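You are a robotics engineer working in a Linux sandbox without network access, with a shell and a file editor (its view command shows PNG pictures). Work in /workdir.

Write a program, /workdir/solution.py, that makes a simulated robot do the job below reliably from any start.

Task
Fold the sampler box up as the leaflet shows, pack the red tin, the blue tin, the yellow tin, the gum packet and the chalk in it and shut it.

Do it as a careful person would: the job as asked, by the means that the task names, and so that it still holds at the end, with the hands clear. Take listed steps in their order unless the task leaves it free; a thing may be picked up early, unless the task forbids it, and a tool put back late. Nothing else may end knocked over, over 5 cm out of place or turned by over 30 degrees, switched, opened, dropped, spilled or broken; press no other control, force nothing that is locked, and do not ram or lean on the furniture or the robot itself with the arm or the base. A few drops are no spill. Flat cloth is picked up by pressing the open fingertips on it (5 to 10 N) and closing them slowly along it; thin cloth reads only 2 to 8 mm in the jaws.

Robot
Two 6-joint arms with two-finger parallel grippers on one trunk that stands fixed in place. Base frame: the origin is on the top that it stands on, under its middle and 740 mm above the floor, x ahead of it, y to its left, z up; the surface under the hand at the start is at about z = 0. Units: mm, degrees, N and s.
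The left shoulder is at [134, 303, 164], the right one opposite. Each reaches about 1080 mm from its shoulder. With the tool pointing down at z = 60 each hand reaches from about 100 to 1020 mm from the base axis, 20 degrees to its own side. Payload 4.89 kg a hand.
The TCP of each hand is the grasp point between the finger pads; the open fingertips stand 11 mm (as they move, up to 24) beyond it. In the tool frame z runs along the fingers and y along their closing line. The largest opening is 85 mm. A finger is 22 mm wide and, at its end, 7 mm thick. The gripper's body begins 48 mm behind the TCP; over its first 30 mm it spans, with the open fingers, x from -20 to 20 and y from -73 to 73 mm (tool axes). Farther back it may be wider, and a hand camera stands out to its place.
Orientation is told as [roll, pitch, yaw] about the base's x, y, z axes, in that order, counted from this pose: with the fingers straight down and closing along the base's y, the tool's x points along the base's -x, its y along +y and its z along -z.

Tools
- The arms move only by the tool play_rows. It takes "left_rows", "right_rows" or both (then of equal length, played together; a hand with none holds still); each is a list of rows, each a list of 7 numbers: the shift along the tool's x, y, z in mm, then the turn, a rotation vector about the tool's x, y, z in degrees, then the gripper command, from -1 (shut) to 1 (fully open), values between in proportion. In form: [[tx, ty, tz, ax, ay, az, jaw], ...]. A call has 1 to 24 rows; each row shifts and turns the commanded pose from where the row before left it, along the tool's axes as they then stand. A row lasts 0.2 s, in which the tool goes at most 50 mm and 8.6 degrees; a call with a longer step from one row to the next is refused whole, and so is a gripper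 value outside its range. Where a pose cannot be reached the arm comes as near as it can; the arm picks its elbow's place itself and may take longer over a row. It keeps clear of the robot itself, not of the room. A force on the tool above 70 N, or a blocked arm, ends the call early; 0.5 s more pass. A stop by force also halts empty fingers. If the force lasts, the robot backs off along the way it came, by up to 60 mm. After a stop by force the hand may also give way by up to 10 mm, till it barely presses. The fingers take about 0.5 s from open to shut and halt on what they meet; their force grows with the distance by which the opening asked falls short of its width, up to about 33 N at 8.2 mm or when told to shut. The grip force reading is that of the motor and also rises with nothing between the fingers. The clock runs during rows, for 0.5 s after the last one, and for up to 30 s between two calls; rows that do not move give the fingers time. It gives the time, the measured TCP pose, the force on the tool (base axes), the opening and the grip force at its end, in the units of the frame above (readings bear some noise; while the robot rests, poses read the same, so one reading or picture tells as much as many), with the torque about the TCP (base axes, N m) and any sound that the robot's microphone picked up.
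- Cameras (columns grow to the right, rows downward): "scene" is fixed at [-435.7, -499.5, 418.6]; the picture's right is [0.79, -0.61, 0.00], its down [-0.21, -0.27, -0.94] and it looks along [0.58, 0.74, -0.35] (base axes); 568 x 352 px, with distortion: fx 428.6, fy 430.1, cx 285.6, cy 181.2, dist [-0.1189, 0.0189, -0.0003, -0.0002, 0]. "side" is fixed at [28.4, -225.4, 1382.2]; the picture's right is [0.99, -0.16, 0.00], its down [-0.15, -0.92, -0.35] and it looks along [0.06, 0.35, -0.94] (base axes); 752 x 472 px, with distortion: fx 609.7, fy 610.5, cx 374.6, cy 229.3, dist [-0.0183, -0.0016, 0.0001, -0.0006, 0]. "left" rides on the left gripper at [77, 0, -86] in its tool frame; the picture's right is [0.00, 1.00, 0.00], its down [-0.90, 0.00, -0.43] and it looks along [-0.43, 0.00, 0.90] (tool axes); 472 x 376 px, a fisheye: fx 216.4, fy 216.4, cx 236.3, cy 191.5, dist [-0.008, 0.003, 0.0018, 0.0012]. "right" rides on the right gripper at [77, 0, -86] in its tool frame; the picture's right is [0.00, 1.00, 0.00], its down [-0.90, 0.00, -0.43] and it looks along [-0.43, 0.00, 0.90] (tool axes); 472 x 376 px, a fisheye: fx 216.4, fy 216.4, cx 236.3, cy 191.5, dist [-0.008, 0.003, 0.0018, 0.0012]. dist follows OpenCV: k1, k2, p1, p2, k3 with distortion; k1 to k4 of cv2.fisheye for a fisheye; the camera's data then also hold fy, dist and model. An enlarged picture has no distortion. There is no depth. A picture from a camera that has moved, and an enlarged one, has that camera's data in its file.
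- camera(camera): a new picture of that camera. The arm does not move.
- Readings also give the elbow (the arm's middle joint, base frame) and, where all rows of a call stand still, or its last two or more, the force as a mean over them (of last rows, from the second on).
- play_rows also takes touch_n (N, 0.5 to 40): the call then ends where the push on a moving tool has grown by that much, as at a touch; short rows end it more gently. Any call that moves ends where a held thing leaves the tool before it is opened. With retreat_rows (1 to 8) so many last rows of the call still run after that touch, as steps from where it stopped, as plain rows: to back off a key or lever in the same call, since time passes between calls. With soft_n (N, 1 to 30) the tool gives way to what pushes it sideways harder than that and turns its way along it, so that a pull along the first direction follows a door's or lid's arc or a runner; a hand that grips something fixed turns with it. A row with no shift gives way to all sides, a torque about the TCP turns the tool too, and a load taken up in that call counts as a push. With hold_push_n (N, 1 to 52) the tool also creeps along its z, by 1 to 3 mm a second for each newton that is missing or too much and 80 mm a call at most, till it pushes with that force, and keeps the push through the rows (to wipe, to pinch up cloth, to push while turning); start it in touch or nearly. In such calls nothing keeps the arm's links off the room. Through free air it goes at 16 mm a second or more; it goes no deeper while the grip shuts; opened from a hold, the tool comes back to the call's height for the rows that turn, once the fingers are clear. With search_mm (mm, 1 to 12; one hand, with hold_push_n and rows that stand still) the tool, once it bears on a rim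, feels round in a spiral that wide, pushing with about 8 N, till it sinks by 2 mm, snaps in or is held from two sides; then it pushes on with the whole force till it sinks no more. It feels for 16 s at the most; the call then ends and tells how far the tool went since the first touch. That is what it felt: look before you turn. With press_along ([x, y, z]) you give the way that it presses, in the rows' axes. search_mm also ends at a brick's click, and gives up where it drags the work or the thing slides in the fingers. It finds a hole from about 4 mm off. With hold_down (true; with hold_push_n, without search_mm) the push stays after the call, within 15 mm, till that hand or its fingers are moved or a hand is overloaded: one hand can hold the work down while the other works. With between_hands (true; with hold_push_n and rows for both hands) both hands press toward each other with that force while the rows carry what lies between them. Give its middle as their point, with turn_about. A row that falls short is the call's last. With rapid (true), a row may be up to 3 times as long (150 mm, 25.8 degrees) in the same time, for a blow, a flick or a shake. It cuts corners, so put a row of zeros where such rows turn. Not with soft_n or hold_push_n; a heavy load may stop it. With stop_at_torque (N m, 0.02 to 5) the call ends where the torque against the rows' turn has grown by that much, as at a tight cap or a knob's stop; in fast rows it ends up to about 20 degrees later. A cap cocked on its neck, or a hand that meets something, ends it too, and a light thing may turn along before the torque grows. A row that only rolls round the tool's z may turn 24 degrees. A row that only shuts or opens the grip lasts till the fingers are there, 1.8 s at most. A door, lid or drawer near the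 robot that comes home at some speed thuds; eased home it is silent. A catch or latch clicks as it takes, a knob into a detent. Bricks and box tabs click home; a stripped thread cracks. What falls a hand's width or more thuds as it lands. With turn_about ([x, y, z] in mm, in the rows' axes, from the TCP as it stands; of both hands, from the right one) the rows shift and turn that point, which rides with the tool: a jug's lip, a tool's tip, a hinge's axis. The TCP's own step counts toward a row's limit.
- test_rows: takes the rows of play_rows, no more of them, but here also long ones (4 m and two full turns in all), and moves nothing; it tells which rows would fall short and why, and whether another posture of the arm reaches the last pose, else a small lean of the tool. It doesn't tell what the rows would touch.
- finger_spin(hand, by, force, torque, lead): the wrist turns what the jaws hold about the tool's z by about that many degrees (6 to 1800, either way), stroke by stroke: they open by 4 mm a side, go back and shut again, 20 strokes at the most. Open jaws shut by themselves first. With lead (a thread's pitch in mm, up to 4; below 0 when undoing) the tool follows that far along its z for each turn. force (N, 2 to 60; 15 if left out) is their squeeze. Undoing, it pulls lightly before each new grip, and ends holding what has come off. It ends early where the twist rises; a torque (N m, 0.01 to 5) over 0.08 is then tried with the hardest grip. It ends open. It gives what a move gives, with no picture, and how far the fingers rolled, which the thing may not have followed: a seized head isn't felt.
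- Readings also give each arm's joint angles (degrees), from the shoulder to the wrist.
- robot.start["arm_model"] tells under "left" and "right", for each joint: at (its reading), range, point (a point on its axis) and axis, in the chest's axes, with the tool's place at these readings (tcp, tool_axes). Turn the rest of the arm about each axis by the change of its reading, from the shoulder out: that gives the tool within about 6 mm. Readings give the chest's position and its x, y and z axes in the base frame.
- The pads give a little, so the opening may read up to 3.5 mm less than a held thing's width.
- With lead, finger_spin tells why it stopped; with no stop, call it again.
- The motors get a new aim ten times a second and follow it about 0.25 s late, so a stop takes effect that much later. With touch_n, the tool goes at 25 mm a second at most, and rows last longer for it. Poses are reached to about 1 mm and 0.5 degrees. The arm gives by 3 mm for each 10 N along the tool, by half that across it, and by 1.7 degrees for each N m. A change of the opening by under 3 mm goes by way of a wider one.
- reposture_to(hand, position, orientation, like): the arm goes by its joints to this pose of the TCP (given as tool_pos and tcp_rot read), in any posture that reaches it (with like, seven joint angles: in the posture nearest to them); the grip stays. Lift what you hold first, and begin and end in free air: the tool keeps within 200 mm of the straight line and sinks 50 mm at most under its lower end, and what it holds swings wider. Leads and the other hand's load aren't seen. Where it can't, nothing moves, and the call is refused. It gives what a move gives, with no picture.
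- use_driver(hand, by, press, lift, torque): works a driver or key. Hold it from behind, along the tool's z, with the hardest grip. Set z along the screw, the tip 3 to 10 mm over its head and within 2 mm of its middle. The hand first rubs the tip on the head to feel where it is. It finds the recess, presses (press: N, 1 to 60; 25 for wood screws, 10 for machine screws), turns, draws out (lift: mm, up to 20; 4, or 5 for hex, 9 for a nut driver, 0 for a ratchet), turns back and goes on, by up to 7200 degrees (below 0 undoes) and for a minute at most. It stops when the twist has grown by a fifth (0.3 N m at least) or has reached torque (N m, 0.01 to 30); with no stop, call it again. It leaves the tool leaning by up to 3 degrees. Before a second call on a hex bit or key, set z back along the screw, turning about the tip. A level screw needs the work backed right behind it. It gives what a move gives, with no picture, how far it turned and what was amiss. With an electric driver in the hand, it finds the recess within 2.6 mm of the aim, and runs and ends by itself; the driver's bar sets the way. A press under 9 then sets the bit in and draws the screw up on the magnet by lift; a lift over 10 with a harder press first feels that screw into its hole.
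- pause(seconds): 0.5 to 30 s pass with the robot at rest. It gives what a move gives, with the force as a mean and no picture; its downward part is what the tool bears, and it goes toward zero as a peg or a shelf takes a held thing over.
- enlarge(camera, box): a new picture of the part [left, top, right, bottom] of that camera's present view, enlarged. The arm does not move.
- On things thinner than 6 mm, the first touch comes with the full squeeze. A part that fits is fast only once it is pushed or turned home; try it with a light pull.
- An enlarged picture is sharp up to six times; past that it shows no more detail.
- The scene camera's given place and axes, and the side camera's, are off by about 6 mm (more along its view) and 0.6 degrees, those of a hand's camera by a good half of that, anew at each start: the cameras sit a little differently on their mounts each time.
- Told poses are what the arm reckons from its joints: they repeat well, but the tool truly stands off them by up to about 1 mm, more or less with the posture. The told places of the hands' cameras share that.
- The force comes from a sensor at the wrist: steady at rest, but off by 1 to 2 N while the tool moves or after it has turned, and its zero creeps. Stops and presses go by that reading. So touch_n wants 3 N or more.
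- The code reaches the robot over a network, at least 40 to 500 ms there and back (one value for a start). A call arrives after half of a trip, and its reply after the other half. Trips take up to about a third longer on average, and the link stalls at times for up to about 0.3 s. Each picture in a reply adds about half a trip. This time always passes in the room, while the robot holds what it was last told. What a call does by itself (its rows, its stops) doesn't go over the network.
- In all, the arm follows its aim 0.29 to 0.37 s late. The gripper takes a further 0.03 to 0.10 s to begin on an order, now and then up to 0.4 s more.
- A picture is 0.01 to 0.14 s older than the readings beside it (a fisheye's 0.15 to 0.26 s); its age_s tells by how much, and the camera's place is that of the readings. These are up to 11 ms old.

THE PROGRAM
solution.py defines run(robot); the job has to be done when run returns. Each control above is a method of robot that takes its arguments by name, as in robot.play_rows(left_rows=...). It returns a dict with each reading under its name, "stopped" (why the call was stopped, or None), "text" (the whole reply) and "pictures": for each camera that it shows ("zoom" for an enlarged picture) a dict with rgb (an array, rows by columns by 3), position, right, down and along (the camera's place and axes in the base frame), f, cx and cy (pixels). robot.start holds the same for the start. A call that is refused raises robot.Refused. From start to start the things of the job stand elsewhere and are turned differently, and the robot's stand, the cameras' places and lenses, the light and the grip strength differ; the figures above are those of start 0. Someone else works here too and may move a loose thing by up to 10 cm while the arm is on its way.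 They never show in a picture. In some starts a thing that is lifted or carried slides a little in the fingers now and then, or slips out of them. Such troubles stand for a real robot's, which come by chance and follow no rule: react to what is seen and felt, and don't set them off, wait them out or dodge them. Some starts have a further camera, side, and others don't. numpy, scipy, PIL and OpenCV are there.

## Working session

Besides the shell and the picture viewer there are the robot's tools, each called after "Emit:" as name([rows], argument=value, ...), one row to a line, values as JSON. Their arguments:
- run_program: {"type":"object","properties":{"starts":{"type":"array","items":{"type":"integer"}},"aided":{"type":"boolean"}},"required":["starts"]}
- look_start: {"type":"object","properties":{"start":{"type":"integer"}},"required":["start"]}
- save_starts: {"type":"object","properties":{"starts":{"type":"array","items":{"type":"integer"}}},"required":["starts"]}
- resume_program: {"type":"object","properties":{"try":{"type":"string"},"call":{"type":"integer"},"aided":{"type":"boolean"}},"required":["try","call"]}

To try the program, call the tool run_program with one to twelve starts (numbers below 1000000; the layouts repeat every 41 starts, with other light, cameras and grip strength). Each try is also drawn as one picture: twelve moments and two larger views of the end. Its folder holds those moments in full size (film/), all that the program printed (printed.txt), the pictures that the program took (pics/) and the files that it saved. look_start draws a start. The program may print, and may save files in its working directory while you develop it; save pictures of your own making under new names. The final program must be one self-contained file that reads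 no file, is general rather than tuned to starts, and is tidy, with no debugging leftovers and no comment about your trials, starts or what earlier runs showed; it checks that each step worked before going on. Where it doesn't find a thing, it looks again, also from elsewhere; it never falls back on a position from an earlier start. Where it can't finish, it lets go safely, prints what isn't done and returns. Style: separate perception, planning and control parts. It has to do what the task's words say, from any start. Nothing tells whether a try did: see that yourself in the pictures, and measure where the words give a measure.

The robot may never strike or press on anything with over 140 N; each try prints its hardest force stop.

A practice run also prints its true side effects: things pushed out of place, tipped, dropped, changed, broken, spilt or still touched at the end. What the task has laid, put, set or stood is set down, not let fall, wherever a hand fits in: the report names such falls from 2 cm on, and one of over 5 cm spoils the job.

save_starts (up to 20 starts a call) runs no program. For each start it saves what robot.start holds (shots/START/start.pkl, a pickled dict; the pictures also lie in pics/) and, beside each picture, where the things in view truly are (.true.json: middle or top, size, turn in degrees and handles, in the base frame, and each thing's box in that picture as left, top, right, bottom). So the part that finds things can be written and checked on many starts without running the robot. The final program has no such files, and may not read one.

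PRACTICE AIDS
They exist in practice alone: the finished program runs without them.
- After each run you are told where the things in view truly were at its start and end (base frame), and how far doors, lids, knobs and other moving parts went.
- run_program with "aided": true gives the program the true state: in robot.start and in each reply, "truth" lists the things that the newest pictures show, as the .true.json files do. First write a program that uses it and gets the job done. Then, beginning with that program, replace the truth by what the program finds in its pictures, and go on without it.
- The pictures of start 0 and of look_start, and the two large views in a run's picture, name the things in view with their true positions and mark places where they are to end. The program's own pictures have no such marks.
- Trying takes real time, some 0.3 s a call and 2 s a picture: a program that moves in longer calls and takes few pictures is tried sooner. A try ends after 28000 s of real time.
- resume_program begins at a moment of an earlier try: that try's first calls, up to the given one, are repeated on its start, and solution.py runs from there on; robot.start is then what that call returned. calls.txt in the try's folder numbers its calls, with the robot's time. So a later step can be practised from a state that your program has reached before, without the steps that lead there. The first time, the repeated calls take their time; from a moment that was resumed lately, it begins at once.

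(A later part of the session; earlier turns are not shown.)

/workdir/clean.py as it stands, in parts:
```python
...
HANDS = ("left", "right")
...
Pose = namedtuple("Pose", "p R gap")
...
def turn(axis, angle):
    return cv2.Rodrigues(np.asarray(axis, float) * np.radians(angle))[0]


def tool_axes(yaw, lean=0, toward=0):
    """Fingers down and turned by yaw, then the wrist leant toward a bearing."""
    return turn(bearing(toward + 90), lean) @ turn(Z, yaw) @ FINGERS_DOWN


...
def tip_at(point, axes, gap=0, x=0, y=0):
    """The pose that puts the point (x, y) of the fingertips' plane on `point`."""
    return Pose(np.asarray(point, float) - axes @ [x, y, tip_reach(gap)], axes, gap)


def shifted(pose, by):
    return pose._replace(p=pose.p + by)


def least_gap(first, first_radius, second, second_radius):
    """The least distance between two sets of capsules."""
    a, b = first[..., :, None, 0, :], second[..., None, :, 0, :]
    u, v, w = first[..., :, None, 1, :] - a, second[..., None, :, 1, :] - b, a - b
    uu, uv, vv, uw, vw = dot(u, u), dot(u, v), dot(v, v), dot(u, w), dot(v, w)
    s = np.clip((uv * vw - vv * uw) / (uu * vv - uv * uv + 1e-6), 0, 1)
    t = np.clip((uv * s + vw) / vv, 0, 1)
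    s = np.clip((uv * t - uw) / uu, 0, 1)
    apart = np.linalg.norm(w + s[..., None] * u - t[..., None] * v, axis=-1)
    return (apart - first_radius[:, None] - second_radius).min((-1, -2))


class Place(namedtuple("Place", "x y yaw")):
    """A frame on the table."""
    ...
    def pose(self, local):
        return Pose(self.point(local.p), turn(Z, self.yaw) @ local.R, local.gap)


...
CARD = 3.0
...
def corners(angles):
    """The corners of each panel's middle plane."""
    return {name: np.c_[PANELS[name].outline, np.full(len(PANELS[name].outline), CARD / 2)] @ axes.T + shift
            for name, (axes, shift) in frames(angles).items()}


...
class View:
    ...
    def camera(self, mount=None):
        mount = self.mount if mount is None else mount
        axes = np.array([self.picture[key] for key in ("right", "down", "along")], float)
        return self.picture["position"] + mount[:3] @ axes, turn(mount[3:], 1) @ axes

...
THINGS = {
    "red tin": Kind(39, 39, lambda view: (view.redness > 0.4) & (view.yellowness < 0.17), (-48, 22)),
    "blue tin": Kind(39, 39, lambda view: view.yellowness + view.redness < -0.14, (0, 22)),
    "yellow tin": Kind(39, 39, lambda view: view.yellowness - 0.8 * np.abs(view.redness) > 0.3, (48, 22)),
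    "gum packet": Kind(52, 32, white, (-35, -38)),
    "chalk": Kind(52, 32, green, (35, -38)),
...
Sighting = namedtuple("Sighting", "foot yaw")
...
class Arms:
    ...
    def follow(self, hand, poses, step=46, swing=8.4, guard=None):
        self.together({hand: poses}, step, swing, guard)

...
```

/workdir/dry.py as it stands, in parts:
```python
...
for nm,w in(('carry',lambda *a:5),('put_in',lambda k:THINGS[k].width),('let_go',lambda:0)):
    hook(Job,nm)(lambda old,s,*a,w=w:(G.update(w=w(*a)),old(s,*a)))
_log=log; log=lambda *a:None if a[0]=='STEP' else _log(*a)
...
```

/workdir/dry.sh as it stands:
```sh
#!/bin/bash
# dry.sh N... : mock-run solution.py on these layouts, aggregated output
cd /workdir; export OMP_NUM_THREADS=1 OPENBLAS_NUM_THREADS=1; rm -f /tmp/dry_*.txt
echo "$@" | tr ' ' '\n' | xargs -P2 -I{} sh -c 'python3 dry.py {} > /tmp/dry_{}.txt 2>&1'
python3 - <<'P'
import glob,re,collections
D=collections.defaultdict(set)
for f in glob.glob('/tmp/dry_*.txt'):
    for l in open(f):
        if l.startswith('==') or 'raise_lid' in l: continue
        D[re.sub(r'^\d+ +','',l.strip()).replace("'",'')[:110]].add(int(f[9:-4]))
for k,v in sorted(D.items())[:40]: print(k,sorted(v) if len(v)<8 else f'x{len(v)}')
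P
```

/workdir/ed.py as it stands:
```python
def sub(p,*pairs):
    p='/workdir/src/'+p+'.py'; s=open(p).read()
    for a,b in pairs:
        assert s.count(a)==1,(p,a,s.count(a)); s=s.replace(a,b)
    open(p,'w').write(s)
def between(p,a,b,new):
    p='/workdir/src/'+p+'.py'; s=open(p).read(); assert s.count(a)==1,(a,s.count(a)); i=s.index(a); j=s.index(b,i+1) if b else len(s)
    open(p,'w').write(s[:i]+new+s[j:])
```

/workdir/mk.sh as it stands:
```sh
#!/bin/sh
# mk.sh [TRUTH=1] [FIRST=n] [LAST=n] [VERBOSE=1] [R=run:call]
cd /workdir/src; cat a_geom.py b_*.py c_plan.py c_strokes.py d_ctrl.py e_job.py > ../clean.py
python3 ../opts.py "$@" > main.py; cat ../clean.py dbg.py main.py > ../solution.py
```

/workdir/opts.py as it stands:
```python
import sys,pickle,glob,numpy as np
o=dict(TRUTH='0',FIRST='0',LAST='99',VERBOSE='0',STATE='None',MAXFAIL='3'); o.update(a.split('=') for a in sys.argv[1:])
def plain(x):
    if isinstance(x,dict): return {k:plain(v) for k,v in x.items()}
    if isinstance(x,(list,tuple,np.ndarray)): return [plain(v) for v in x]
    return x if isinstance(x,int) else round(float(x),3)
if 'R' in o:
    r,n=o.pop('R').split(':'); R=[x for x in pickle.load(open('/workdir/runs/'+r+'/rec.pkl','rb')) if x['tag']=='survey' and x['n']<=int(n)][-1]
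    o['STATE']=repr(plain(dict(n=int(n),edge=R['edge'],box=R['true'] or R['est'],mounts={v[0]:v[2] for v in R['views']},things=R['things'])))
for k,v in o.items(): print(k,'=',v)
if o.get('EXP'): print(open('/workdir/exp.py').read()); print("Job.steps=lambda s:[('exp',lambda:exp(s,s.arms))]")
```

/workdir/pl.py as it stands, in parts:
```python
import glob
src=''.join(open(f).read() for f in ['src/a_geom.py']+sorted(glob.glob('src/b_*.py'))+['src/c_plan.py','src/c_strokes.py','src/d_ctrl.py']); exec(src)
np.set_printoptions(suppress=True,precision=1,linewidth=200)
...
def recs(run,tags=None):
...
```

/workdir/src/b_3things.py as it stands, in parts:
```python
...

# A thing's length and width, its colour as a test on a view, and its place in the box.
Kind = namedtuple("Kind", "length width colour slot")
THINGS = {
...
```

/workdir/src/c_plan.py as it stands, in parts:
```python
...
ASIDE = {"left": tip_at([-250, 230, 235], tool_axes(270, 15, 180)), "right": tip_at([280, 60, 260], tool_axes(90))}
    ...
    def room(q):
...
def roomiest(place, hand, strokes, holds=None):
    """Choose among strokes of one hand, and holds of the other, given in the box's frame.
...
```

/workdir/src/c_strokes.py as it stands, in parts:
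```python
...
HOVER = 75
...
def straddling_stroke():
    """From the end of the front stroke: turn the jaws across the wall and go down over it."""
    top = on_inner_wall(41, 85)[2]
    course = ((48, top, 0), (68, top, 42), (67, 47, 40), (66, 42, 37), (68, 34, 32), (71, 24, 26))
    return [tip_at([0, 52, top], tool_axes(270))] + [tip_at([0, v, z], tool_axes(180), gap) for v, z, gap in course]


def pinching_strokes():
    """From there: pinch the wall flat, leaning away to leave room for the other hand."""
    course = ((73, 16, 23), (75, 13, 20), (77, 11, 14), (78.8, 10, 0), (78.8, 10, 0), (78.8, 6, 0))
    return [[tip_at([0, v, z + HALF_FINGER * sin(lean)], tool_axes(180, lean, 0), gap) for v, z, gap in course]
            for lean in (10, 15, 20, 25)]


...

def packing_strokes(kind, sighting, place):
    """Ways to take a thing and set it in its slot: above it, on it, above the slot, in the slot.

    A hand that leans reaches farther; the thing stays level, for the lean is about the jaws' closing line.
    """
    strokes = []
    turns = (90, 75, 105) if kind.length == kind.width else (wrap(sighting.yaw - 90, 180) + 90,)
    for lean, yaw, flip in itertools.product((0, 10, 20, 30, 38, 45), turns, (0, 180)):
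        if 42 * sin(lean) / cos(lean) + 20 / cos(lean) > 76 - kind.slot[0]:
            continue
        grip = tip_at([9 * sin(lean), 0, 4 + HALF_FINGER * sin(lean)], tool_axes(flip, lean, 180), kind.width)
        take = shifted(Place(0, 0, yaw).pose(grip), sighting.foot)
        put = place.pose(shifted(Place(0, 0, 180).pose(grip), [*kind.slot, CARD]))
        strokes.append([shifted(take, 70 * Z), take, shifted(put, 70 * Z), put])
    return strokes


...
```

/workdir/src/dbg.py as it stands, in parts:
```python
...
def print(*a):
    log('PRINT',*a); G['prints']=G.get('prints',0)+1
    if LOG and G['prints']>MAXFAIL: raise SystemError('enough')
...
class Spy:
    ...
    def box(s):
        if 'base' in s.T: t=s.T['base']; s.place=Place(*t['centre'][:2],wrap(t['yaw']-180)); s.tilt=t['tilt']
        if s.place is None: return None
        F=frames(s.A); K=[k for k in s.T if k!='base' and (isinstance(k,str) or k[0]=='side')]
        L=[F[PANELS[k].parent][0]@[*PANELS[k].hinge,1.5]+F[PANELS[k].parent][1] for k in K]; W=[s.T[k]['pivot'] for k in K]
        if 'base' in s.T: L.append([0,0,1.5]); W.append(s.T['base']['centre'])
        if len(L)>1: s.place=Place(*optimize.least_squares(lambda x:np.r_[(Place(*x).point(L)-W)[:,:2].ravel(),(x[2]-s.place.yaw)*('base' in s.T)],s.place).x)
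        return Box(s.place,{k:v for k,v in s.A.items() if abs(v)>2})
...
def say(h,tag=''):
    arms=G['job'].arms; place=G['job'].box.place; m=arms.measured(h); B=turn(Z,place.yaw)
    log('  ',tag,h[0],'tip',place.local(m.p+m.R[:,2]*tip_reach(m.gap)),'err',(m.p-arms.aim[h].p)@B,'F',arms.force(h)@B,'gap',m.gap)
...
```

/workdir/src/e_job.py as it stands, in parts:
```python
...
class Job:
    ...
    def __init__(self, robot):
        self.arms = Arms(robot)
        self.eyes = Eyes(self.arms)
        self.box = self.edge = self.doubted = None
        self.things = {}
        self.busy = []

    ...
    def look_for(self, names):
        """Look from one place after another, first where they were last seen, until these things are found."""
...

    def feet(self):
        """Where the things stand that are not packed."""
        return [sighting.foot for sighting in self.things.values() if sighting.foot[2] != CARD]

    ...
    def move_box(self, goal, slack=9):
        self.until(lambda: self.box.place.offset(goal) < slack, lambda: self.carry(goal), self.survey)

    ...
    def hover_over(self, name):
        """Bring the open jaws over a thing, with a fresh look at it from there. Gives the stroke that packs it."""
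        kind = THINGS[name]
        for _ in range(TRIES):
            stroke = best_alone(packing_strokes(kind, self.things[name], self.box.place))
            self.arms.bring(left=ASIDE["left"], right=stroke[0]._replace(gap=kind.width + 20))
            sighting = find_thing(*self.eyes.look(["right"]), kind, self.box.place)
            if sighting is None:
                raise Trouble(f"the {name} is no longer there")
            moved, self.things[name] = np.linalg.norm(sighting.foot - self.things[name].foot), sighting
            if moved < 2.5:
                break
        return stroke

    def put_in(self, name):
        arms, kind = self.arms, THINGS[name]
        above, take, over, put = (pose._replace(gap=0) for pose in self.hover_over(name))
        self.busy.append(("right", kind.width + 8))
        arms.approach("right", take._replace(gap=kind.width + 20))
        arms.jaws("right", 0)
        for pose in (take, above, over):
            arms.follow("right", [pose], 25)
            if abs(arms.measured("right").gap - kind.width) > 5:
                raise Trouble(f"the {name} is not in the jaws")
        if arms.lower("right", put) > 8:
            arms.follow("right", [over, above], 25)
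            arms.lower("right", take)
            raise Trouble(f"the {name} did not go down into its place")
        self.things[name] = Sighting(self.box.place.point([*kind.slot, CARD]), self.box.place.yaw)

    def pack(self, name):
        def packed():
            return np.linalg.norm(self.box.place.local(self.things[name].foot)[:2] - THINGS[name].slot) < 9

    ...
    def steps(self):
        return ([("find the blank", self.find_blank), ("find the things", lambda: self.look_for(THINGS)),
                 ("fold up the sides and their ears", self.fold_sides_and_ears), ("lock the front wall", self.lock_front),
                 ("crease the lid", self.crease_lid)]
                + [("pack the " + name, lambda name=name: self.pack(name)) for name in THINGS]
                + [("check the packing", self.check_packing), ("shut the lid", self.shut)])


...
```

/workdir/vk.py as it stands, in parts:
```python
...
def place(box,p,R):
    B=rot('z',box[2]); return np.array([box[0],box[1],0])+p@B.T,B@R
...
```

```bash
cd /workdir && export OMP_NUM_THREADS=1 OPENBLAS_NUM_THREADS=1 && cat > th.py <<'E'
exec(open('/workdir/pl.py').read())
import sys
run=tuple(map(int,sys.argv[1].split('/')))
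for name in sys.argv[2:]:
    last=None
    for r in recs(run,['thing']):
        t=r['item'] or r['found']
        if r['name'].startswith(name) and t and (last is None or np.abs(t[0]-last).max()>1.5): print(r['n'],name,t[0],round(t[1]),'' if r['item'] else 'est',end='; '); last=t[0]
    print()
E
python3 th.py 40/3 gum cha; python3 th.py 40/24 yel;  python3 th.py 40/8 blu red
```

```text
40 gum [339. 141.   9.] 90 ; 652 gum [334.  82.   9.] 89 ; 678 gum [ 70. 240.   3.] 88 ; 
40 cha [340. 224.   9.] 90 ; 704 cha [342. 223.   9.] 90 ; 729 cha [ 67. 179.   3.] 87 ; 
41 yel [279. 283.   9.] 105 ; 723 yel [126. 164.   3.] 102 ; 
41 blu [315. 503.   9.] -97 ; 549 blu [335. 501.   9.] -88 ; 573 blu [334. 503.   9.] -88 ; 
41 red [324. 572.   9.] -112 ; 522 red [332. 572.   9.] -103 ; 545 red [131. 251.   3.] -105 ; 
```

```bash
cd /workdir && export OMP_NUM_THREADS=1 OPENBLAS_NUM_THREADS=1 && python3 - <<'E'
exec(open('ed.py').read())
sub('a_geom',('def least_gap(','''def between(start, end, share):
    swing = Rotation.from_matrix(start.R.T @ end.R).as_rotvec(degrees=True)
    return Pose(start.p + share * (end.p - start.p), start.R @ turn(swing, share), start.gap)


def least_gap('''))
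sub('c_strokes',('''        strokes.append([shifted(take, 70 * Z), take, shifted(put, 70 * Z), put])
''','''        above, over = shifted(take, (HOVER - sighting.foot[2]) * Z), shifted(put, (HOVER - CARD) * Z)
        strokes.append([take] + [between(above, over, share) for share in np.linspace(0, 1, 5)] + [put])
'''),('above it, on it, above the slot, in the slot.','on it, then from above it to above the slot, and in the slot.'))
sub('e_job',('right=stroke[0]._replace(gap=kind.width + 20)','right=stroke[1]._replace(gap=kind.width + 20)'),('above, take, over, put = (','take, above, *_, over, put = ('),
('''        arms, kind = self.arms, THINGS[name]
''','''        arms, kind = self.arms, THINGS[name]
        self.move_box(Place(max(self.edge + 203, 110), 205, -92), 25)
'''))
E
./mk.sh; ./dry.sh 1 36 37 26 | grep -v "survey, let_go\|latch"; cat > t.py <<'E'
exec(open('/workdir/pl.py').read())
pl=Place(105,205,-92)
for k in('red tin','yellow tin','chalk'):
  for x in(230,290,370):
    o=[]
    for y in(-100,-50,0,100,300,400,450,500,550,600,650):
        S=packing_strokes(THINGS[k],Sighting(np.array([x,y,9.]),90),pl); o.append(round(roomiest(Place(0,0,0),'right',S,[[ASIDE['left']]])[0]))
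    print(k,x,o)
E
python3 t.py
```

```text
PRINT The box is folded, packed and shut. [1, 26, 36, 37]
PRINT Trying again: the red tin is not in the jaws [37]
TIGHT (12, both) [pack, put_in] [1]
TIGHT (9, right) [pack, put_in] [1, 36]
room left 13 [37]
room left 14 [1, 26, 36, 37]
room right 13 [37]
room right 14 [37]
room right 9 [1, 36]
red tin 230 [35, 35, 35, 35, 35, 35, 19, 8, 1, -11, -25]
red tin 290 [35, 35, 35, 35, 35, 35, 35, 33, 18, 3, -14]
red tin 370 [35, 35, 35, 35, 35, 35, 35, 35, 35, -11, -14]
yellow tin 230 [35, 35, 35, 35, 35, 30, 14, -2, -20, -26, -32]
yellow tin 290 [35, 35, 35, 35, 35, 35, 35, 19, -14, -14, -14]
yellow tin 370 [35, 35, 35, 35, 35, 35, 35, -14, -14, -14, -14]
chalk 230 [35, 35, 35, 35, 35, 11, 0, -19, -24, -32, -52]
chalk 290 [35, 35, 35, 35, 35, 35, 24, 11, -14, -14, -27]
chalk 370 [35, 35, 35, 35, 35, 35, 11, 5, -14, -14, -14]
```

```bash
cd /workdir && export OMP_NUM_THREADS=1 OPENBLAS_NUM_THREADS=1 && python3 - <<'E'
exec(open('ed.py').read())
import re
p='src/b_3things.py'; s=open(p).read(); s=re.sub(r', \(-?\d+, -?\d+\)\),\n','),\n',s); open(p,'w').write(s)
sub('b_3things',("width, its colour as a test on a view, and its place in the box.","width, and its colour as a test on a view."),('"length width colour slot"','"length width colour"'))
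sub('c_strokes',('def packing_strokes(kind, sighting, place):','''def slots_for(things):
    """A place in the box for each thing. Those that lie farthest off go where a leaning hand has most room."""
    for_tins, for_packets = iter([(-48, 22), (0, 22), (48, 22)]), iter([(-35, -38), (35, -38)])
    return {name: next(for_tins if name.endswith("tin") else for_packets)
            for name in sorted(things, key=lambda name: -things[name].foot[1])}


def packing_strokes(kind, sighting, slot, place):'''),('76 - kind.slot[0]','76 - slot[0]'),('[*kind.slot, CARD]','[*slot, CARD]'))
sub('e_job',('self.things = {}','self.things, self.slots = {}, {}'),('kind, self.things[name], self.box.place))','kind, self.things[name], self.slots[name], self.box.place))'),
('[*kind.slot, CARD]','[*self.slots[name], CARD]'),('THINGS[name].slot','self.slots[name]'),('lambda: self.look_for(THINGS))','self.find_things)'),
('    def feet(self)','''    def find_things(self):
        self.look_for(THINGS)
        self.slots = slots_for(self.things)

    def feet(self)'''))
E
sed -i 's/(G.update(w=w(\*a)),old(s,\*a))/(G.update(w=w(*a)),old(s,*a))/; s/((.carry.,lambda \*a:5),(.put_in./(("carry",lambda *a:5),("hover_over"/' dry.py
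./mk.sh MAXFAIL=4; ./dry.sh 1 36 37 26 | grep -v "survey, let_go\|latch"
```

```text
+ [("pack the " + name, lambda name=name: self.pack(name)) for name in THINGS] [1, 26, 36, 37]
AttributeError: NoneType object has no attribute _replace [1, 26, 36, 37]
File "/workdir/dry.py", line 47, in <module> [1, 26, 36, 37]
File "solution.py", line 1229, in until [1, 26, 36, 37]
File "solution.py", line 1450, in <genexpr> [1, 26, 36, 37]
File "solution.py", line 1450, in put_in [1, 26, 36, 37]
File "solution.py", line 1472, in <lambda> [1, 26, 36, 37]
File "solution.py", line 1472, in pack [1, 26, 36, 37]
File "solution.py", line 1523, in <lambda> [1, 26, 36, 37]
File "solution.py", line 1532, in run [1, 26, 36, 37]
File "solution.py", line 1613, in <lambda> [1, 26, 36, 37]
Traceback (most recent call last): [1, 26, 36, 37]
^^^^^^^^^^^^^ [1, 26, 36, 37]
^^^^^^^^^^^^^^^^^^^^^^^^^^ [1, 26, 36, 37]
_run(G[spy]); builtins.print(== start,n,calls,m.n,rows,m.rows,cpu %.0f%(time.time()-t)) [1, 26, 36, 37]
act() [1, 26, 36, 37]
def w(n,f): return n,lambda:(log(STEP,n,t=%.0f%s.arms.reading[clock]),f()) [1, 26, 36, 37]
room left 13 [37]
room left 14 [1, 26, 36, 37]
room right 13 [37]
room right 14 [37]
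self.until(packed, lambda: self.put_in(name), check) [1, 26, 36, 37]
steps[0][1]() [1, 26, 36, 37]
take, above, *_, over, put = (pose._replace(gap=0) for pose in self.hover_over(name)) [1, 26, 36, 37]
~^^ [1, 26, 36, 37]
~~~^^ [1, 26, 36, 37]
~~~~^^^^^^^^^^ [1, 26, 36, 37]
~~~~~~~~~^^^^^^ [1, 26, 36, 37]
~~~~~~~~~~^^^^^^^^^^^^^^^^^^^^^^^^^^^^^^^^^^^^^^^^^^ [1, 26, 36, 37]
~~~~~~~~~~~^^ [1, 26, 36, 37]
~~~~~~~~~~~^^^^^^ [1, 26, 36, 37]
```

Emit:
run_program(starts=[7,8,28,37,20,26], aided=true)

```text
start 7: the program ran to its end; ended at 825 s after 441 calls; force stops 0; side effects: none; picture: runs/041_start7/film.png
truly, at the start (base frame, mm): sampler box middle [146.0, 199.0, 2.0], turned 174.0 degrees; tin middle [359.0, 404.0, 18.0], turned -110.0 degrees; sampler box inside top [146.0, 197.0, 3.0], turned 174.0 degrees; tin middle [354.0, 334.0, 18.0], turned -95.0 degrees; tin middle [348.0, 264.0, 18.0], turned -80.0 degrees; gum packet middle [342.0, 187.0, 18.0], turned -95.0 degrees; chalk middle [335.0, 105.0, 18.0], turned -95.0 degrees; leaflet middle [601.0, 241.0, 133.0], turned -97.0 degrees; tube socket middle [409.0, -230.0, 21.0], turned -90.0 degrees; yoke middle [334.0, -222.0, 16.0], turned -90.0 degrees; sampler box left back ear middle [240.0, 83.0, 2.0], turned to 0.0 degrees (shut 90.0, open 0.0); sampler box left lid wing middle [219.0, -19.0, 2.0], turned to 0.0 degrees (shut 90.0, open 0.0); empty paint tube middle [239.0, -198.0, 45.0], turned -90.0 degrees; order board middle [347.0, 254.0, 7.0], turned -95.0 degrees; sampler box left side middle [251.0, 188.0, 2.0], turned to 0.0 degrees (shut 90.0, open 0.0); painting t-shirt middle [138.0, 674.0, 38.0], its own corners (two of the hem, then the upper outer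 ends) [[130.0, 754.0, 6.0], [141.0, 682.0, 5.0], [40.0, 625.0, 5.0], [214.0, 729.0, 5.0]], the middle of its top edge [114.0, 586.0, 12.0], 20% lying open
truly, at the end (base frame, mm): sampler box middle [41.0, 185.0, 2.0], turned 85.0 degrees; tin middle [359.0, 404.0, 18.0], turned -110.0 degrees; sampler box inside top [39.0, 185.0, 3.0], turned 85.0 degrees; tin middle [354.0, 334.0, 18.0], turned -95.0 degrees; tin middle [348.0, 264.0, 18.0], turned -80.0 degrees; gum packet middle [342.0, 187.0, 18.0], turned -95.0 degrees; chalk middle [335.0, 105.0, 18.0], turned -95.0 degrees; sampler box inner wall middle [133.0, 177.0, 59.0], turned to 39.9 degrees (shut 90.0, open 0.0); sampler box wall top middle [153.0, 175.0, 41.0], turned to 54.7 degrees (shut 90.0, open 0.0); sampler box left front ear middle [117.0, 122.0, 29.0], turned to 84.7 degrees (shut 90.0, open 0.0); sampler box front wall middle [138.0, 177.0, 20.0], turned to 48.5 degrees (shut 90.0, open 0.0); sampler box right front ear middle [126.0, 234.0, 29.0], turned to 84.2 degrees (shut 90.0, open 0.0); sampler box right back ear middle [-35.0, 250.0, 29.0], turned to 84.4 degrees (shut 90.0, open 0.0); sampler box left back ear middle [-45.0, 134.0, 29.0], turned to 84.9 degrees (shut 90.0, open 0.0); sampler box lid middle [-165.0, 203.0, -4.0], turned to -1.6 degrees (shut 90.0, open 0.0); sampler box back wall middle [-65.0, 194.0, 1.0], turned to -1.7 degrees (shut 90.0, open 0.0)
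truly, parts that move: sampler box left back ear turns from 90 (shut) to 0 (open) degrees: 0 at the start, -12.3 to 145.8 on the way, 84.9 at the end; sampler box left lid wing turns from 90 (shut) to 0 (open) degrees: 0 at the start, 0 to 0.1 on the way, 0.1 at the end; sampler box left side turns from 90 (shut) to 0 (open) degrees: 0 at the start, 0 to 140.5 on the way, 82.4 at the end; sampler box right back ear turns from 90 (shut) to 0 (open) degrees: 0 at the start, -13.2 to 145.1 on the way, 84.4 at the end; sampler box right side turns from 90 (shut) to 0 (open) degrees: 0 at the start, 0 to 140.9 on the way, 82.6 at the end; sampler box right lid wing turns from 90 (shut) to 0 (open) degrees: 0 at the start, 0 to 0 on the way, -0 at the end; sampler box back wall turns from 90 (shut) to 0 (open) degrees: -0 at the start, -1.7 to 0.3 on the way, -1.7 at the end; sampler box lid turns from 90 (shut) to 0 (open) degrees: 0 at the start, -1.6 to 0 on the way, -1.6 at the end

start 8: the program ran to its end; ended at 738 s after 415 calls; force stops 0; side effects: none; picture: runs/041_start8/film.png
truly, at the start (base frame, mm): sampler box middle [66.0, 191.0, 2.0], turned 169.0 degrees; tin middle [324.0, 572.0, 18.0], turned -112.0 degrees; sampler box inside top [65.0, 189.0, 3.0], turned 169.0 degrees; tin middle [315.0, 503.0, 18.0], turned -97.0 degrees; tin middle [306.0, 433.0, 18.0], turned -82.0 degrees; gum packet middle [296.0, 357.0, 18.0], turned -97.0 degrees; chalk middle [285.0, 275.0, 18.0], turned -97.0 degrees; leaflet middle [547.0, 239.0, 133.0], turned -99.0 degrees; painting t-shirt middle [88.0, 674.0, 38.0], its own corners (two of the hem, then the upper outer ends) [[80.0, 754.0, 6.0], [91.0, 682.0, 5.0], [-10.0, 625.0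, 5.0], [164.0, 729.0, 5.0]], the middle of its top edge [64.0, 586.0, 12.0], 20% lying open; sampler box left back ear middle [150.0, 68.0, 2.0], turned to 0.0 degrees (shut 90.0, open 0.0); basket middle [79.0, 678.0, 35.0], turned 180.0 degrees; tube socket middle [359.0, -230.0, 21.0], turned -90.0 degrees; sampler box left side middle [169.0, 171.0, 2.0], turned to 0.0 degrees (shut 90.0, open 0.0); yoke middle [284.0, -222.0, 16.0], turned -90.0 degrees; empty paint tube middle [189.0, -198.0, 45.0], turned -90.0 degrees; sampler box left lid wing middle [121.0, -33.0, 2.0], turned to 0.0 degrees (shut 90.0, open 0.0)
truly, at the end (base frame, mm): sampler box middle [26.0, 189.0, 2.0], turned 84.0 degrees; tin middle [324.0, 572.0, 18.0], turned -112.0 degrees; sampler box inside top [24.0, 190.0, 4.0], turned 84.0 degrees; tin middle [315.0, 503.0, 18.0], turned -97.0 degrees; tin middle [306.0, 433.0, 18.0], turned -82.0 degrees; gum packet middle [296.0, 357.0, 18.0], turned -97.0 degrees; chalk middle [285.0, 275.0, 18.0], turned -97.0 degrees; sampler box inner wall middle [119.0, 180.0, 54.0], turned to 56.1 degrees (shut 90.0, open 0.0); sampler box wall top middle [140.0, 178.0, 40.0], turned to 49.6 degrees (shut 90.0, open 0.0); sampler box right back ear middle [-49.0, 255.0, 30.0], turned to 84.0 degrees (shut 90.0, open 0.0); sampler box front wall middle [124.0, 179.0, 19.0], turned to 46.2 degrees (shut 90.0, open 0.0); sampler box left front ear middle [100.0, 125.0, 30.0], turned to 85.2 degrees (shut 90.0, open 0.0); sampler box right front ear middle [112.0, 237.0, 30.0], turned to 84.9 degrees (shut 90.0, open 0.0); sampler box left back ear middle [-61.0, 140.0, 30.0], turned to 82.6 degrees (shut 90.0, open 0.0); sampler box back wall middle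 [-80.0, 200.0, 2.0], turned to -1.4 degrees (shut 90.0, open 0.0); sampler box lid middle [-179.0, 211.0, -2.0], turned to -1.4 degrees (shut 90.0, open 0.0)
truly, parts that move: sampler box left back ear turns from 90 (shut) to 0 (open) degrees: 0 at the start, -10.9 to 142.6 on the way, 82.6 at the end; sampler box left side turns from 90 (shut) to 0 (open) degrees: 0 at the start, 0 to 139.8 on the way, 81.8 at the end; sampler box left lid wing turns from 90 (shut) to 0 (open) degrees: 0 at the start, 0 to 0.2 on the way, 0.1 at the end; sampler box left front ear turns from 90 (shut) to 0 (open) degrees: -0 at the start, -11 to 145.9 on the way, 85.2 at the end; sampler box front wall turns from 90 (shut) to 0 (open) degrees: -0 at the start, -0 to 92.4 on the way, 46.2 at the end; sampler box right side turns from 90 (shut) to 0 (open) degrees: 0 at the start, 0 to 140.9 on the way, 82.5 at the end; sampler box right front ear turns from 90 (shut) to 0 (open) degrees: -0 at the start, -13.3 to 145.3 on the way, 84.9 at the end; sampler box right back ear turns from 90 (shut) to 0 (open) degrees: 0 at the start, -13.3 to 144.6 on the way, 84 at the end

start 28: the program ran to its end; ended at 1264 s after 736 calls; force stops 0; side effects: none; picture: runs/041_start28/film.png
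truly, at the start (base frame, mm): sampler box middle [52.0, 188.0, 2.0], turned -152.0 degrees; tin middle [295.0, 479.0, 18.0], turned -111.0 degrees; sampler box inside top [52.0, 186.0, 3.0], turned -152.0 degrees; tin middle [288.0, 409.0, 18.0], turned -96.0 degrees; tin middle [280.0, 340.0, 18.0], turned -81.0 degrees; gum packet middle [272.0, 263.0, 18.0], turned -96.0 degrees; chalk middle [264.0, 181.0, 18.0], turned -96.0 degrees; painting t-shirt middle [88.0, 674.0, 38.0], its own corners (two of the hem, then the upper outer ends) [[80.0, 754.0, 6.0], [91.0, 682.0, 5.0], [-10.0, 625.0, 5.0], [164.0, 729.0, 5.0]], the middle of its top edge [64.0, 586.0, 12.0], 20% lying open; basket middle [79.0, 678.0, 35.0], turned 180.0 degrees; leaflet middle [490.0, 211.0, 133.0], turned -92.0 degrees; sampler box left lid wing middle [234.0, 48.0, 2.0], turned to 0.0 degrees (shut 90.0, open 0.0); tube socket middle [359.0, -230.0, 21.0], turned -90.0 degrees; yoke middle [284.0, -222.0, 16.0], turned -90.0 degrees; sampler box lid flap middle [194.0, -79.0, 2.0], turned to 0.0 degrees (shut 90.0, open 0.0); sampler box left back ear middle [194.0, 145.0, 2.0], turned to 0.0 degrees (shut 90.0, open 0.0); empty paint tube middle [189.0, -198.0, 45.0], turned -90.0 degrees
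truly, at the end (base frame, mm): sampler box middle [106.0, 209.0, 2.0], turned 171.0 degrees; tin middle [59.0, 235.0, 12.0], turned -44.0 degrees; sampler box inside top [105.0, 207.0, 3.0], turned 171.0 degrees; tin middle [109.0, 230.0, 12.0], turned -15.0 degrees; tin middle [153.0, 223.0, 12.0], turned 1.0 degrees; gum packet middle [65.0, 174.0, 12.0], turned -9.0 degrees; chalk middle [135.0, 163.0, 12.0], turned -8.0 degrees; sampler box lid middle [105.0, 204.0, 46.0], turned to 91.8 degrees (shut 90.0, open 0.0); sampler box left lid wing middle [182.0, 195.0, 28.0], turned to 87.7 degrees (shut 90.0, open 0.0); sampler box left side middle [186.0, 196.0, 26.0], turned to 89.4 degrees (shut 90.0, open 0.0); sampler box left back ear middle [148.0, 123.0, 26.0], turned to 90.0 degrees (shut 90.0, open 0.0); sampler box wall top middle [117.0, 286.0, 50.0], turned to 80.8 degrees (shut 90.0, open 0.0); sampler box back wall middle [93.0, 128.0, 26.0], turned to 90.5 degrees (shut 90.0, open 0.0); sampler box left front ear middle [169.0, 278.0, 26.0], turned to 89.6 degrees (shut 90.0, open 0.0); sampler box inner wall middle [117.0, 282.0, 27.0], turned to 98.3 degrees (shut 90.0, open 0.0); sampler box lid flap middle [116.0, 276.0, 24.0], turned to 97.4 degrees (shut 90.0, open 0.0)
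truly, parts that move: sampler box left lid wing turns from 90 (shut) to 0 (open) degrees: 0 at the start, 0 to 97.4 on the way, 87.7 at the end; sampler box lid flap turns from 90 (shut) to 0 (open) degrees: 0 at the start, 0 to 166.2 on the way, 97.4 at the end; sampler box left back ear turns from 90 (shut) to 0 (open) degrees: 0 at the start, -9.8 to 143.9 on the way, 90 at the end; sampler box back wall turns from 90 (shut) to 0 (open) degrees: -0 at the start, -1.5 to 90.5 on the way, 90.5 at the end; sampler box left side turns from 90 (shut) to 0 (open) degrees: 0 at the start, -0.1 to 139.2 on the way, 89.4 at the end; sampler box lid turns from 90 (shut) to 0 (open) degrees: 0 at the start, -1.3 to 91.8 on the way, 91.8 at the end; sampler box right back ear turns from 90 (shut) to 0 (open) degrees: 0 at the start, -18.2 to 144.3 on the way, 86.6 at the end; sampler box left front ear turns from 90 (shut) to 0 (open) degrees: -0 at the start, -9.8 to 144.2 on the way, 89.6 at the end

start 37: the program ran to its end; ended at 672 s after 345 calls; force stops 1, the hardest at 80 N; side effects: none; picture: runs/041_start37/film.png
truly, at the start (base frame, mm): sampler box middle [19.0, 185.0, 2.0], turned -174.0 degrees; tin middle [280.0, 235.0, 18.0], turned -115.0 degrees; sampler box inside top [19.0, 183.0, 3.0], turned -174.0 degrees; tin middle [268.0, 166.0, 18.0], turned -100.0 degrees; tin middle [256.0, 98.0, 18.0], turned -85.0 degrees; gum packet middle [243.0, 22.0, 18.0], turned -100.0 degrees; chalk middle [229.0, -60.0, 18.0], turned -100.0 degrees; leaflet middle [489.0, 269.0, 133.0], turned -101.0 degrees; order board middle [255.0, 88.0, 7.0], turned -100.0 degrees; tube socket middle [309.0, -230.0, 21.0], turned -90.0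 degrees
truly, at the end (base frame, mm): sampler box middle [41.0, 181.0, 2.0], turned 88.0 degrees; tin middle [280.0, 235.0, 18.0], turned -115.0 degrees; sampler box inside top [39.0, 181.0, 3.0], turned 88.0 degrees; tin middle [268.0, 166.0, 18.0], turned -100.0 degrees; tin middle [256.0, 98.0, 18.0], turned -85.0 degrees; gum packet middle [243.0, 22.0, 18.0], turned -100.0 degrees; chalk middle [229.0, -60.0, 18.0], turned -100.0 degrees; sampler box inner wall middle [131.0, 178.0, 60.0], turned to 44.6 degrees (shut 90.0, open 0.0); sampler box wall top middle [151.0, 177.0, 43.0], turned to 48.6 degrees (shut 90.0, open 0.0); sampler box front wall middle [137.0, 177.0, 21.0], turned to 52.8 degrees (shut 90.0, open 0.0); sampler box left front ear middle [119.0, 122.0, 29.0], turned to 86.0 degrees (shut 90.0, open 0.0); sampler box right front ear middle [125.0, 234.0, 30.0], turned to 83.1 degrees (shut 90.0, open 0.0); sampler box right back ear middle [-37.0, 243.0, 30.0], turned to 83.6 degrees (shut 90.0, open 0.0); sampler box lid middle [-165.0, 190.0, 1.0], turned to -0.5 degrees (shut 90.0, open 0.0); sampler box right lid wing middle [-164.0, 286.0, 1.0], turned to 0.1 degrees (shut 90.0, open 0.0); sampler box left back ear middle [-41.0, 127.0, 29.0], turned to 86.1 degrees (shut 90.0, open 0.0)
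truly, parts that move: sampler box right side turns from 90 (shut) to 0 (open) degrees: 0 at the start, 0 to 139.3 on the way, 87.1 at the end; sampler box right front ear turns from 90 (shut) to 0 (open) degrees: -0 at the start, -9.9 to 142 on the way, 83.1 at the end; sampler box right back ear turns from 90 (shut) to 0 (open) degrees: 0 at the start, -9.9 to 143.9 on the way, 83.6 at the end; sampler box front wall turns from 90 (shut) to 0 (open) degrees: -0 at the start, -0 to 91.9 on the way, 52.8 at the end; sampler box back wall turns from 90 (shut) to 0 (open) degrees: -0 at the start, -0.2 to 0.3 on the way, 0.1 at the end; sampler box wall top turns from 90 (shut) to 0 (open) degrees: -0 at the start, -0 to 88.9 on the way, 48.6 at the end; sampler box inner wall turns from 90 (shut) to 0 (open) degrees: 0 at the start, 0 to 80.7 on the way, 44.6 at the end; sampler box left side turns from 90 (shut) to 0 (open) degrees: 0 at the start, 0 to 140.3 on the way, 87.1 at the end

start 20: the program ran to its end; ended at 756 s after 406 calls; force stops 0; side effects: none; picture: runs/041_start20/film.png
truly, at the start (base frame, mm): sampler box middle [70.0, 245.0, 2.0], turned 155.0 degrees; tin middle [330.0, 376.0, 18.0], turned -111.0 degrees; sampler box inside top [70.0, 243.0, 3.0], turned 155.0 degrees; tin middle [323.0, 307.0, 18.0], turned -96.0 degrees; tin middle [315.0, 237.0, 18.0], turned -81.0 degrees; gum packet middle [306.0, 161.0, 18.0], turned -96.0 degrees; chalk middle [297.0, 78.0, 18.0], turned -96.0 degrees; leaflet middle [525.0, 221.0, 133.0], turned -83.0 degrees; order board middle [314.0, 227.0, 7.0], turned -96.0 degrees; painting t-shirt middle [88.0, 674.0, 38.0], its own corners (two of the hem, then the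 upper outer ends) [[80.0, 754.0, 6.0], [91.0, 682.0, 5.0], [-10.0, 625.0, 5.0], [164.0, 729.0, 5.0]], the middle of its top edge [64.0, 586.0, 12.0], 20% lying open; basket middle [79.0, 678.0, 35.0], turned 180.0 degrees; tube socket middle [359.0, -230.0, 21.0], turned -90.0 degrees; sampler box left side middle [166.0, 200.0, 2.0], turned to -0.0 degrees (shut 90.0, open 0.0); sampler box left front ear middle [212.0, 297.0, 2.0], turned to -0.0 degrees (shut 90.0, open 0.0); yoke middle [284.0, -222.0, 16.0], turned -90.0 degrees; sampler box left back ear middle [121.0, 105.0, 2.0], turned to 0.0 degrees (shut 90.0, open 0.0)
truly, at the end (base frame, mm): sampler box middle [25.0, 190.0, 2.0], turned 84.0 degrees; tin middle [330.0, 376.0, 18.0], turned -111.0 degrees; sampler box inside top [23.0, 190.0, 4.0], turned 84.0 degrees; tin middle [323.0, 307.0, 18.0], turned -96.0 degrees; tin middle [315.0, 237.0, 18.0], turned -81.0 degrees; gum packet middle [306.0, 161.0, 18.0], turned -96.0 degrees; chalk middle [297.0, 78.0, 18.0], turned -96.0 degrees; sampler box inner wall middle [118.0, 180.0, 55.0], turned to 53.4 degrees (shut 90.0, open 0.0); sampler box wall top middle [138.0, 178.0, 40.0], turned to 49.4 degrees (shut 90.0, open 0.0); sampler box right back ear middle [-50.0, 256.0, 30.0], turned to 83.6 degrees (shut 90.0, open 0.0); sampler box front wall middle [122.0, 179.0, 19.0], turned to 46.6 degrees (shut 90.0, open 0.0); sampler box left front ear middle [98.0, 126.0, 29.0], turned to 86.3 degrees (shut 90.0, open 0.0); sampler box right front ear middle [111.0, 236.0, 29.0], turned to 84.5 degrees (shut 90.0, open 0.0); sampler box left back ear middle [-63.0, 141.0, 30.0], turned to 82.5 degrees (shut 90.0, open 0.0); sampler box back wall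 middle [-81.0, 201.0, 2.0], turned to -1.7 degrees (shut 90.0, open 0.0); sampler box lid middle [-180.0, 212.0, -3.0], turned to -2.1 degrees (shut 90.0, open 0.0)
truly, parts that move: sampler box left side turns from 90 (shut) to 0 (open) degrees: -0 at the start, -0 to 141.7 on the way, 83 at the end; sampler box left front ear turns from 90 (shut) to 0 (open) degrees: -0 at the start, -14.9 to 147.4 on the way, 86.3 at the end; sampler box left back ear turns from 90 (shut) to 0 (open) degrees: 0 at the start, -14.9 to 142.1 on the way, 82.5 at the end; sampler box back wall turns from 90 (shut) to 0 (open) degrees: -0 at the start, -1.7 to 0.3 on the way, -1.7 at the end; sampler box left lid wing turns from 90 (shut) to 0 (open) degrees: 0 at the start, 0 to 0.1 on the way, 0.1 at the end; sampler box lid turns from 90 (shut) to 0 (open) degrees: -0 at the start, -2.1 to -0 on the way, -2.1 at the end; sampler box front wall turns from 90 (shut) to 0 (open) degrees: -0 at the start, -0 to 91.8 on the way, 46.6 at the end; sampler box right back ear turns from 90 (shut) to 0 (open) degrees: 0 at the start, -17.3 to 143.9 on the way, 83.6 at the end

start 26: the program ran to its end; ended at 666 s after 382 calls; force stops 0; side effects: none; picture: runs/041_start26/film.png
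truly, at the start (base frame, mm): sampler box middle [57.0, 201.0, 2.0], turned 153.0 degrees; tin middle [333.0, 570.0, 18.0], turned -107.0 degrees; sampler box inside top [56.0, 199.0, 3.0], turned 153.0 degrees; tin middle [330.0, 500.0, 18.0], turned -92.0 degrees; tin middle [327.0, 430.0, 18.0], turned -77.0 degrees; gum packet middle [324.0, 353.0, 18.0], turned -92.0 degrees; chalk middle [321.0, 270.0, 18.0], turned -92.0 degrees; leaflet middle [520.0, 229.0, 133.0], turned -98.0 degrees; painting t-shirt middle [88.0, 674.0, 38.0], its own corners (two of the hem, then the upper outer ends) [[80.0, 754.0, 6.0], [91.0, 682.0, 5.0], [-10.0, 625.0, 5.0], [164.0, 729.0, 5.0]], the middle of its top edge [64.0, 586.0, 12.0], 20% lying open; basket middle [79.0, 678.0, 35.0], turned 180.0 degrees; tube socket middle [359.0, -230.0, 21.0], turned -90.0 degrees; sampler box left front ear middle [199.0, 249.0, 2.0], turned to -0.0 degrees (shut 90.0, open 0.0)
truly, at the end (base frame, mm): sampler box middle [27.0, 186.0, 2.0], turned 84.0 degrees; tin middle [333.0, 570.0, 18.0], turned -107.0 degrees; sampler box inside top [25.0, 187.0, 4.0], turned 84.0 degrees; tin middle [330.0, 500.0, 18.0], turned -92.0 degrees; tin middle [327.0, 430.0, 18.0], turned -77.0 degrees; gum packet middle [324.0, 353.0, 18.0], turned -92.0 degrees; chalk middle [321.0, 270.0, 18.0], turned -92.0 degrees; sampler box inner wall middle [119.0, 176.0, 57.0], turned to 49.7 degrees (shut 90.0, open 0.0); sampler box wall top middle [139.0, 174.0, 41.0], turned to 50.4 degrees (shut 90.0, open 0.0); sampler box front wall middle [124.0, 176.0, 20.0], turned to 48.6 degrees (shut 90.0, open 0.0); sampler box right back ear middle [-46.0, 253.0, 30.0], turned to 85.4 degrees (shut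 90.0, open 0.0); sampler box right front ear middle [115.0, 233.0, 30.0], turned to 83.3 degrees (shut 90.0, open 0.0); sampler box left front ear middle [102.0, 122.0, 29.0], turned to 84.3 degrees (shut 90.0, open 0.0); sampler box left back ear middle [-59.0, 138.0, 29.0], turned to 85.3 degrees (shut 90.0, open 0.0); sampler box back wall middle [-78.0, 198.0, 2.0], turned to -1.3 degrees (shut 90.0, open 0.0); sampler box lid middle [-178.0, 209.0, -3.0], turned to -2.5 degrees (shut 90.0, open 0.0)
truly, parts that move: sampler box left front ear turns from 90 (shut) to 0 (open) degrees: -0 at the start, -17 to 144.6 on the way, 84.3 at the end; sampler box left side turns from 90 (shut) to 0 (open) degrees: -0 at the start, -0 to 142.2 on the way, 83.2 at the end; sampler box wall top turns from 90 (shut) to 0 (open) degrees: -0 at the start, -0 to 87.8 on the way, 50.4 at the end; sampler box front wall turns from 90 (shut) to 0 (open) degrees: -0 at the start, -0 to 91.7 on the way, 48.6 at the end; sampler box inner wall turns from 90 (shut) to 0 (open) degrees: 0 at the start, 0 to 85.5 on the way, 49.7 at the end; sampler box left back ear turns from 90 (shut) to 0 (open) degrees: 0 at the start, -17 to 146.9 on the way, 85.3 at the end; sampler box right back ear turns from 90 (shut) to 0 (open) degrees: 0 at the start, -15.6 to 147.5 on the way, 85.4 at the end; sampler box right side turns from 90 (shut) to 0 (open) degrees: 0 at the start, 0 to 141.8 on the way, 82.9 at the end
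```

```bash
cd /workdir; for n in 7 8 20 26 37 28; do echo == $n; sed -n '/STEP lock/,/STEP crease/p' runs/041_start$n/log.txt | sed 's/the commanded.*\[array/[/; s/; the commanded.*//; s/the force on the tool changed by as much as was asked/touch/' | grep -v "PRINT Trying again: a move" | cut -c1-140 | head -4; done
```

```text
== 7
333 STEP lock the front wall t=625
385 S [ 42.6 185.  -94.6] front=53 top=55 inner=40 | err [25.1  1.3  0.2] front:39 top:36 inner:49 e++:5 e+-:3 e-+:6 9s
391   !! stopped in row 2 (right hand): touch; [([ 0.2, -0.1,  0.3])]
399 S [ 41.9 185.3 -94.7]  | err [27.1  1.2  0.3] front:42 top:36 inner:48 e++:7 e+-:3 e-+:6 1s
== 8
305 STEP lock the front wall t=550
359 S [ 26.8 190.1 -95.3] front=53 top=50 inner=55 | err [21.3 -1.6 -0.3] front:35 top:41 inner:33 e++:5 e-+:5 10s
365   !! stopped in row 3 (right hand): touch; [([ 0. ,  0.3, -0.7])]
373 S [ 26.6 190.1 -95.7] front=50 | err [24.  -2.4  0.1] front:41 top:41 inner:32 e++:5 e-+:5 1s
== 20
294 STEP lock the front wall t=557
350 S [ 24.9 190.2 -95.8] front=53 top=49 inner=53 | err [22.9  1.4  0.3] front:36 top:42 inner:35 e++:4 e+-:5 e-+:6 9s
356   !! stopped in row 2 (right hand): touch; [([ 0.3, -0.2, -0.3])]
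364 S [ 25.1 190.1 -95.9] front=49 | err [25.8  1.8  0.2] front:42 top:42 inner:35 e++:5 e+-:5 e-+:6 1s
== 26
277 STEP lock the front wall t=492
326 S [ 28.4 187.3 -96.1] front=52 top=50 inner=50 | err [23.8 -2.5 -0. ] front:37 top:41 inner:39 e++:6 e-+:7 9s
332   !! stopped in row 2 (right hand): touch; [([0.4, 0.2, 0. ])]
340 S [ 28.2 187.1 -96.2] front=49 | err [26.4 -2.6 -0. ] front:42 top:41 inner:39 e++:6 e-+:7 1s
== 37
305 STEP lock the front wall t=579
305    room right 15
338   !! stopped in row 2 (left hand): touch (hand on the other arm); [([1.5, 0.5, 2. ])]
341   !! stopped in row 3 (left hand): the force on the tool passed its limit at 80 N (the readings are from after the stop) (hand on the ot
== 28
302 STEP lock the front wall t=532
302    room right 13
345   !! None click, click [array([-3.1,  6.4, 27.4])]
355 S [  8.7 187.  -95.8] e-+=90 top=85 front=89 inner=94 e++=90 | err [-1.  -1.   0.1] top:6 inner:-6 e+-:5 4s
```

```bash
cd /workdir && sed -n '350,380p' runs/041_start7/calls.txt | awk '{printf "%s:%.1f%s ", $1, $2-p, substr($4,1,2); p=$2}'; echo; python3 - <<'E'
exec(open('/workdir/pl.py').read())
for t,i in((90,70),(88,80),(85,85),(80,90),(75,100),(70,108),(80,98),(90,88)):
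    c=corners({'front':91,'top':t,'inner':i}); print(t,i,'tab',c['tab',1][2][1:],'wall edge',c['inner'][1][1:])
E
cat > exp.py <<'E'
def exp(j,arms):
    h='right'; place=j.box.place; sp=G['spy']
    for k in HANDS: arms.aim[k]=arms.aim[k]._replace(gap=0)
    def T():
        sp.camera(camera='right'); A=sp.A; tip=corners(A)['tab',1][2]; say(h,f"{A.get('front')} {A.get('top')} {A.get('inner')} e {A['ear',1,1]} s {A['side',1]} tab {tip[1:]} g {arms.reading['right_finger_force']}")
    T()
    S=straddling_stroke(); arms.follow(h,[place.pose(p) for p in S[:4]],4); T()
    for p in S[4:]+pinching_strokes()[3]: arms.follow(h,[place.pose(p)],4); T()
    for v,z in((78.8,12),(78.8,16),(78.8,20),(81,20)):
        arms.follow(h,[place.pose(tip_at([0,v,z+4],tool_axes(180,25,0),0))],4); T()
E
```

```text
350:660.7pl 351:1.3pl 352:1.0pl 353:1.1pl 354:1.1pl 355:5.7pl 356:5.6pl 357:2.3pl 358:1.7pl 359:1.7pl 360:4.8pl 361:5.7pl 362:5.7pl 363:3.7pl 364:2.3pl 365:1.1pl 366:1.1pl 367:1.0pl 368:1.3pa 369:1.3pl 370:1.3pl 371:1.2pl 372:1.3pl 373:1.1pl 374:1.3pl 375:1.2pl 376:1.9pl 377:1.7pl 378:1.7pl 379:1.6pl 380:1.3pl 
90 70 tab [59.3  4.5] wall edge [60.3  7.4]
88 80 tab [65.8  3. ] wall edge [66.4  5.9]
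85 85 tab [67.5  3. ] wall edge [68.  6.]
80 90 tab [67.5  3.5] wall edge [68.   6.5]
75 100 tab [71.8  3.5] wall edge [72.1  6.5]
70 108 tab [74.5  3.9] wall edge [74.6  6.9]
80 98 tab [74.3  2.9] wall edge [74.3  5.9]
90 88 tab [74.2  1.9] wall edge [74.3  4.9]
```

```bash
cd /workdir && sed -i "s/box=R\['true'\] or R\['est'\]/box=R.get('est') or R['true']/" opts.py && sed -i 's/robot.n=STATE\[.n.\];/s.slots=slots_for(s.things); robot.n=STATE["n"];/' src/dbg.py && sed -i 's/(G.update(w=w(\*a)),old(s,\*a)))/(G.update(w=w(*a)),old(s,*a))[1])/' dry.py && ./mk.sh R=041_start7:360 EXP=1
```

```text
(no output)
```

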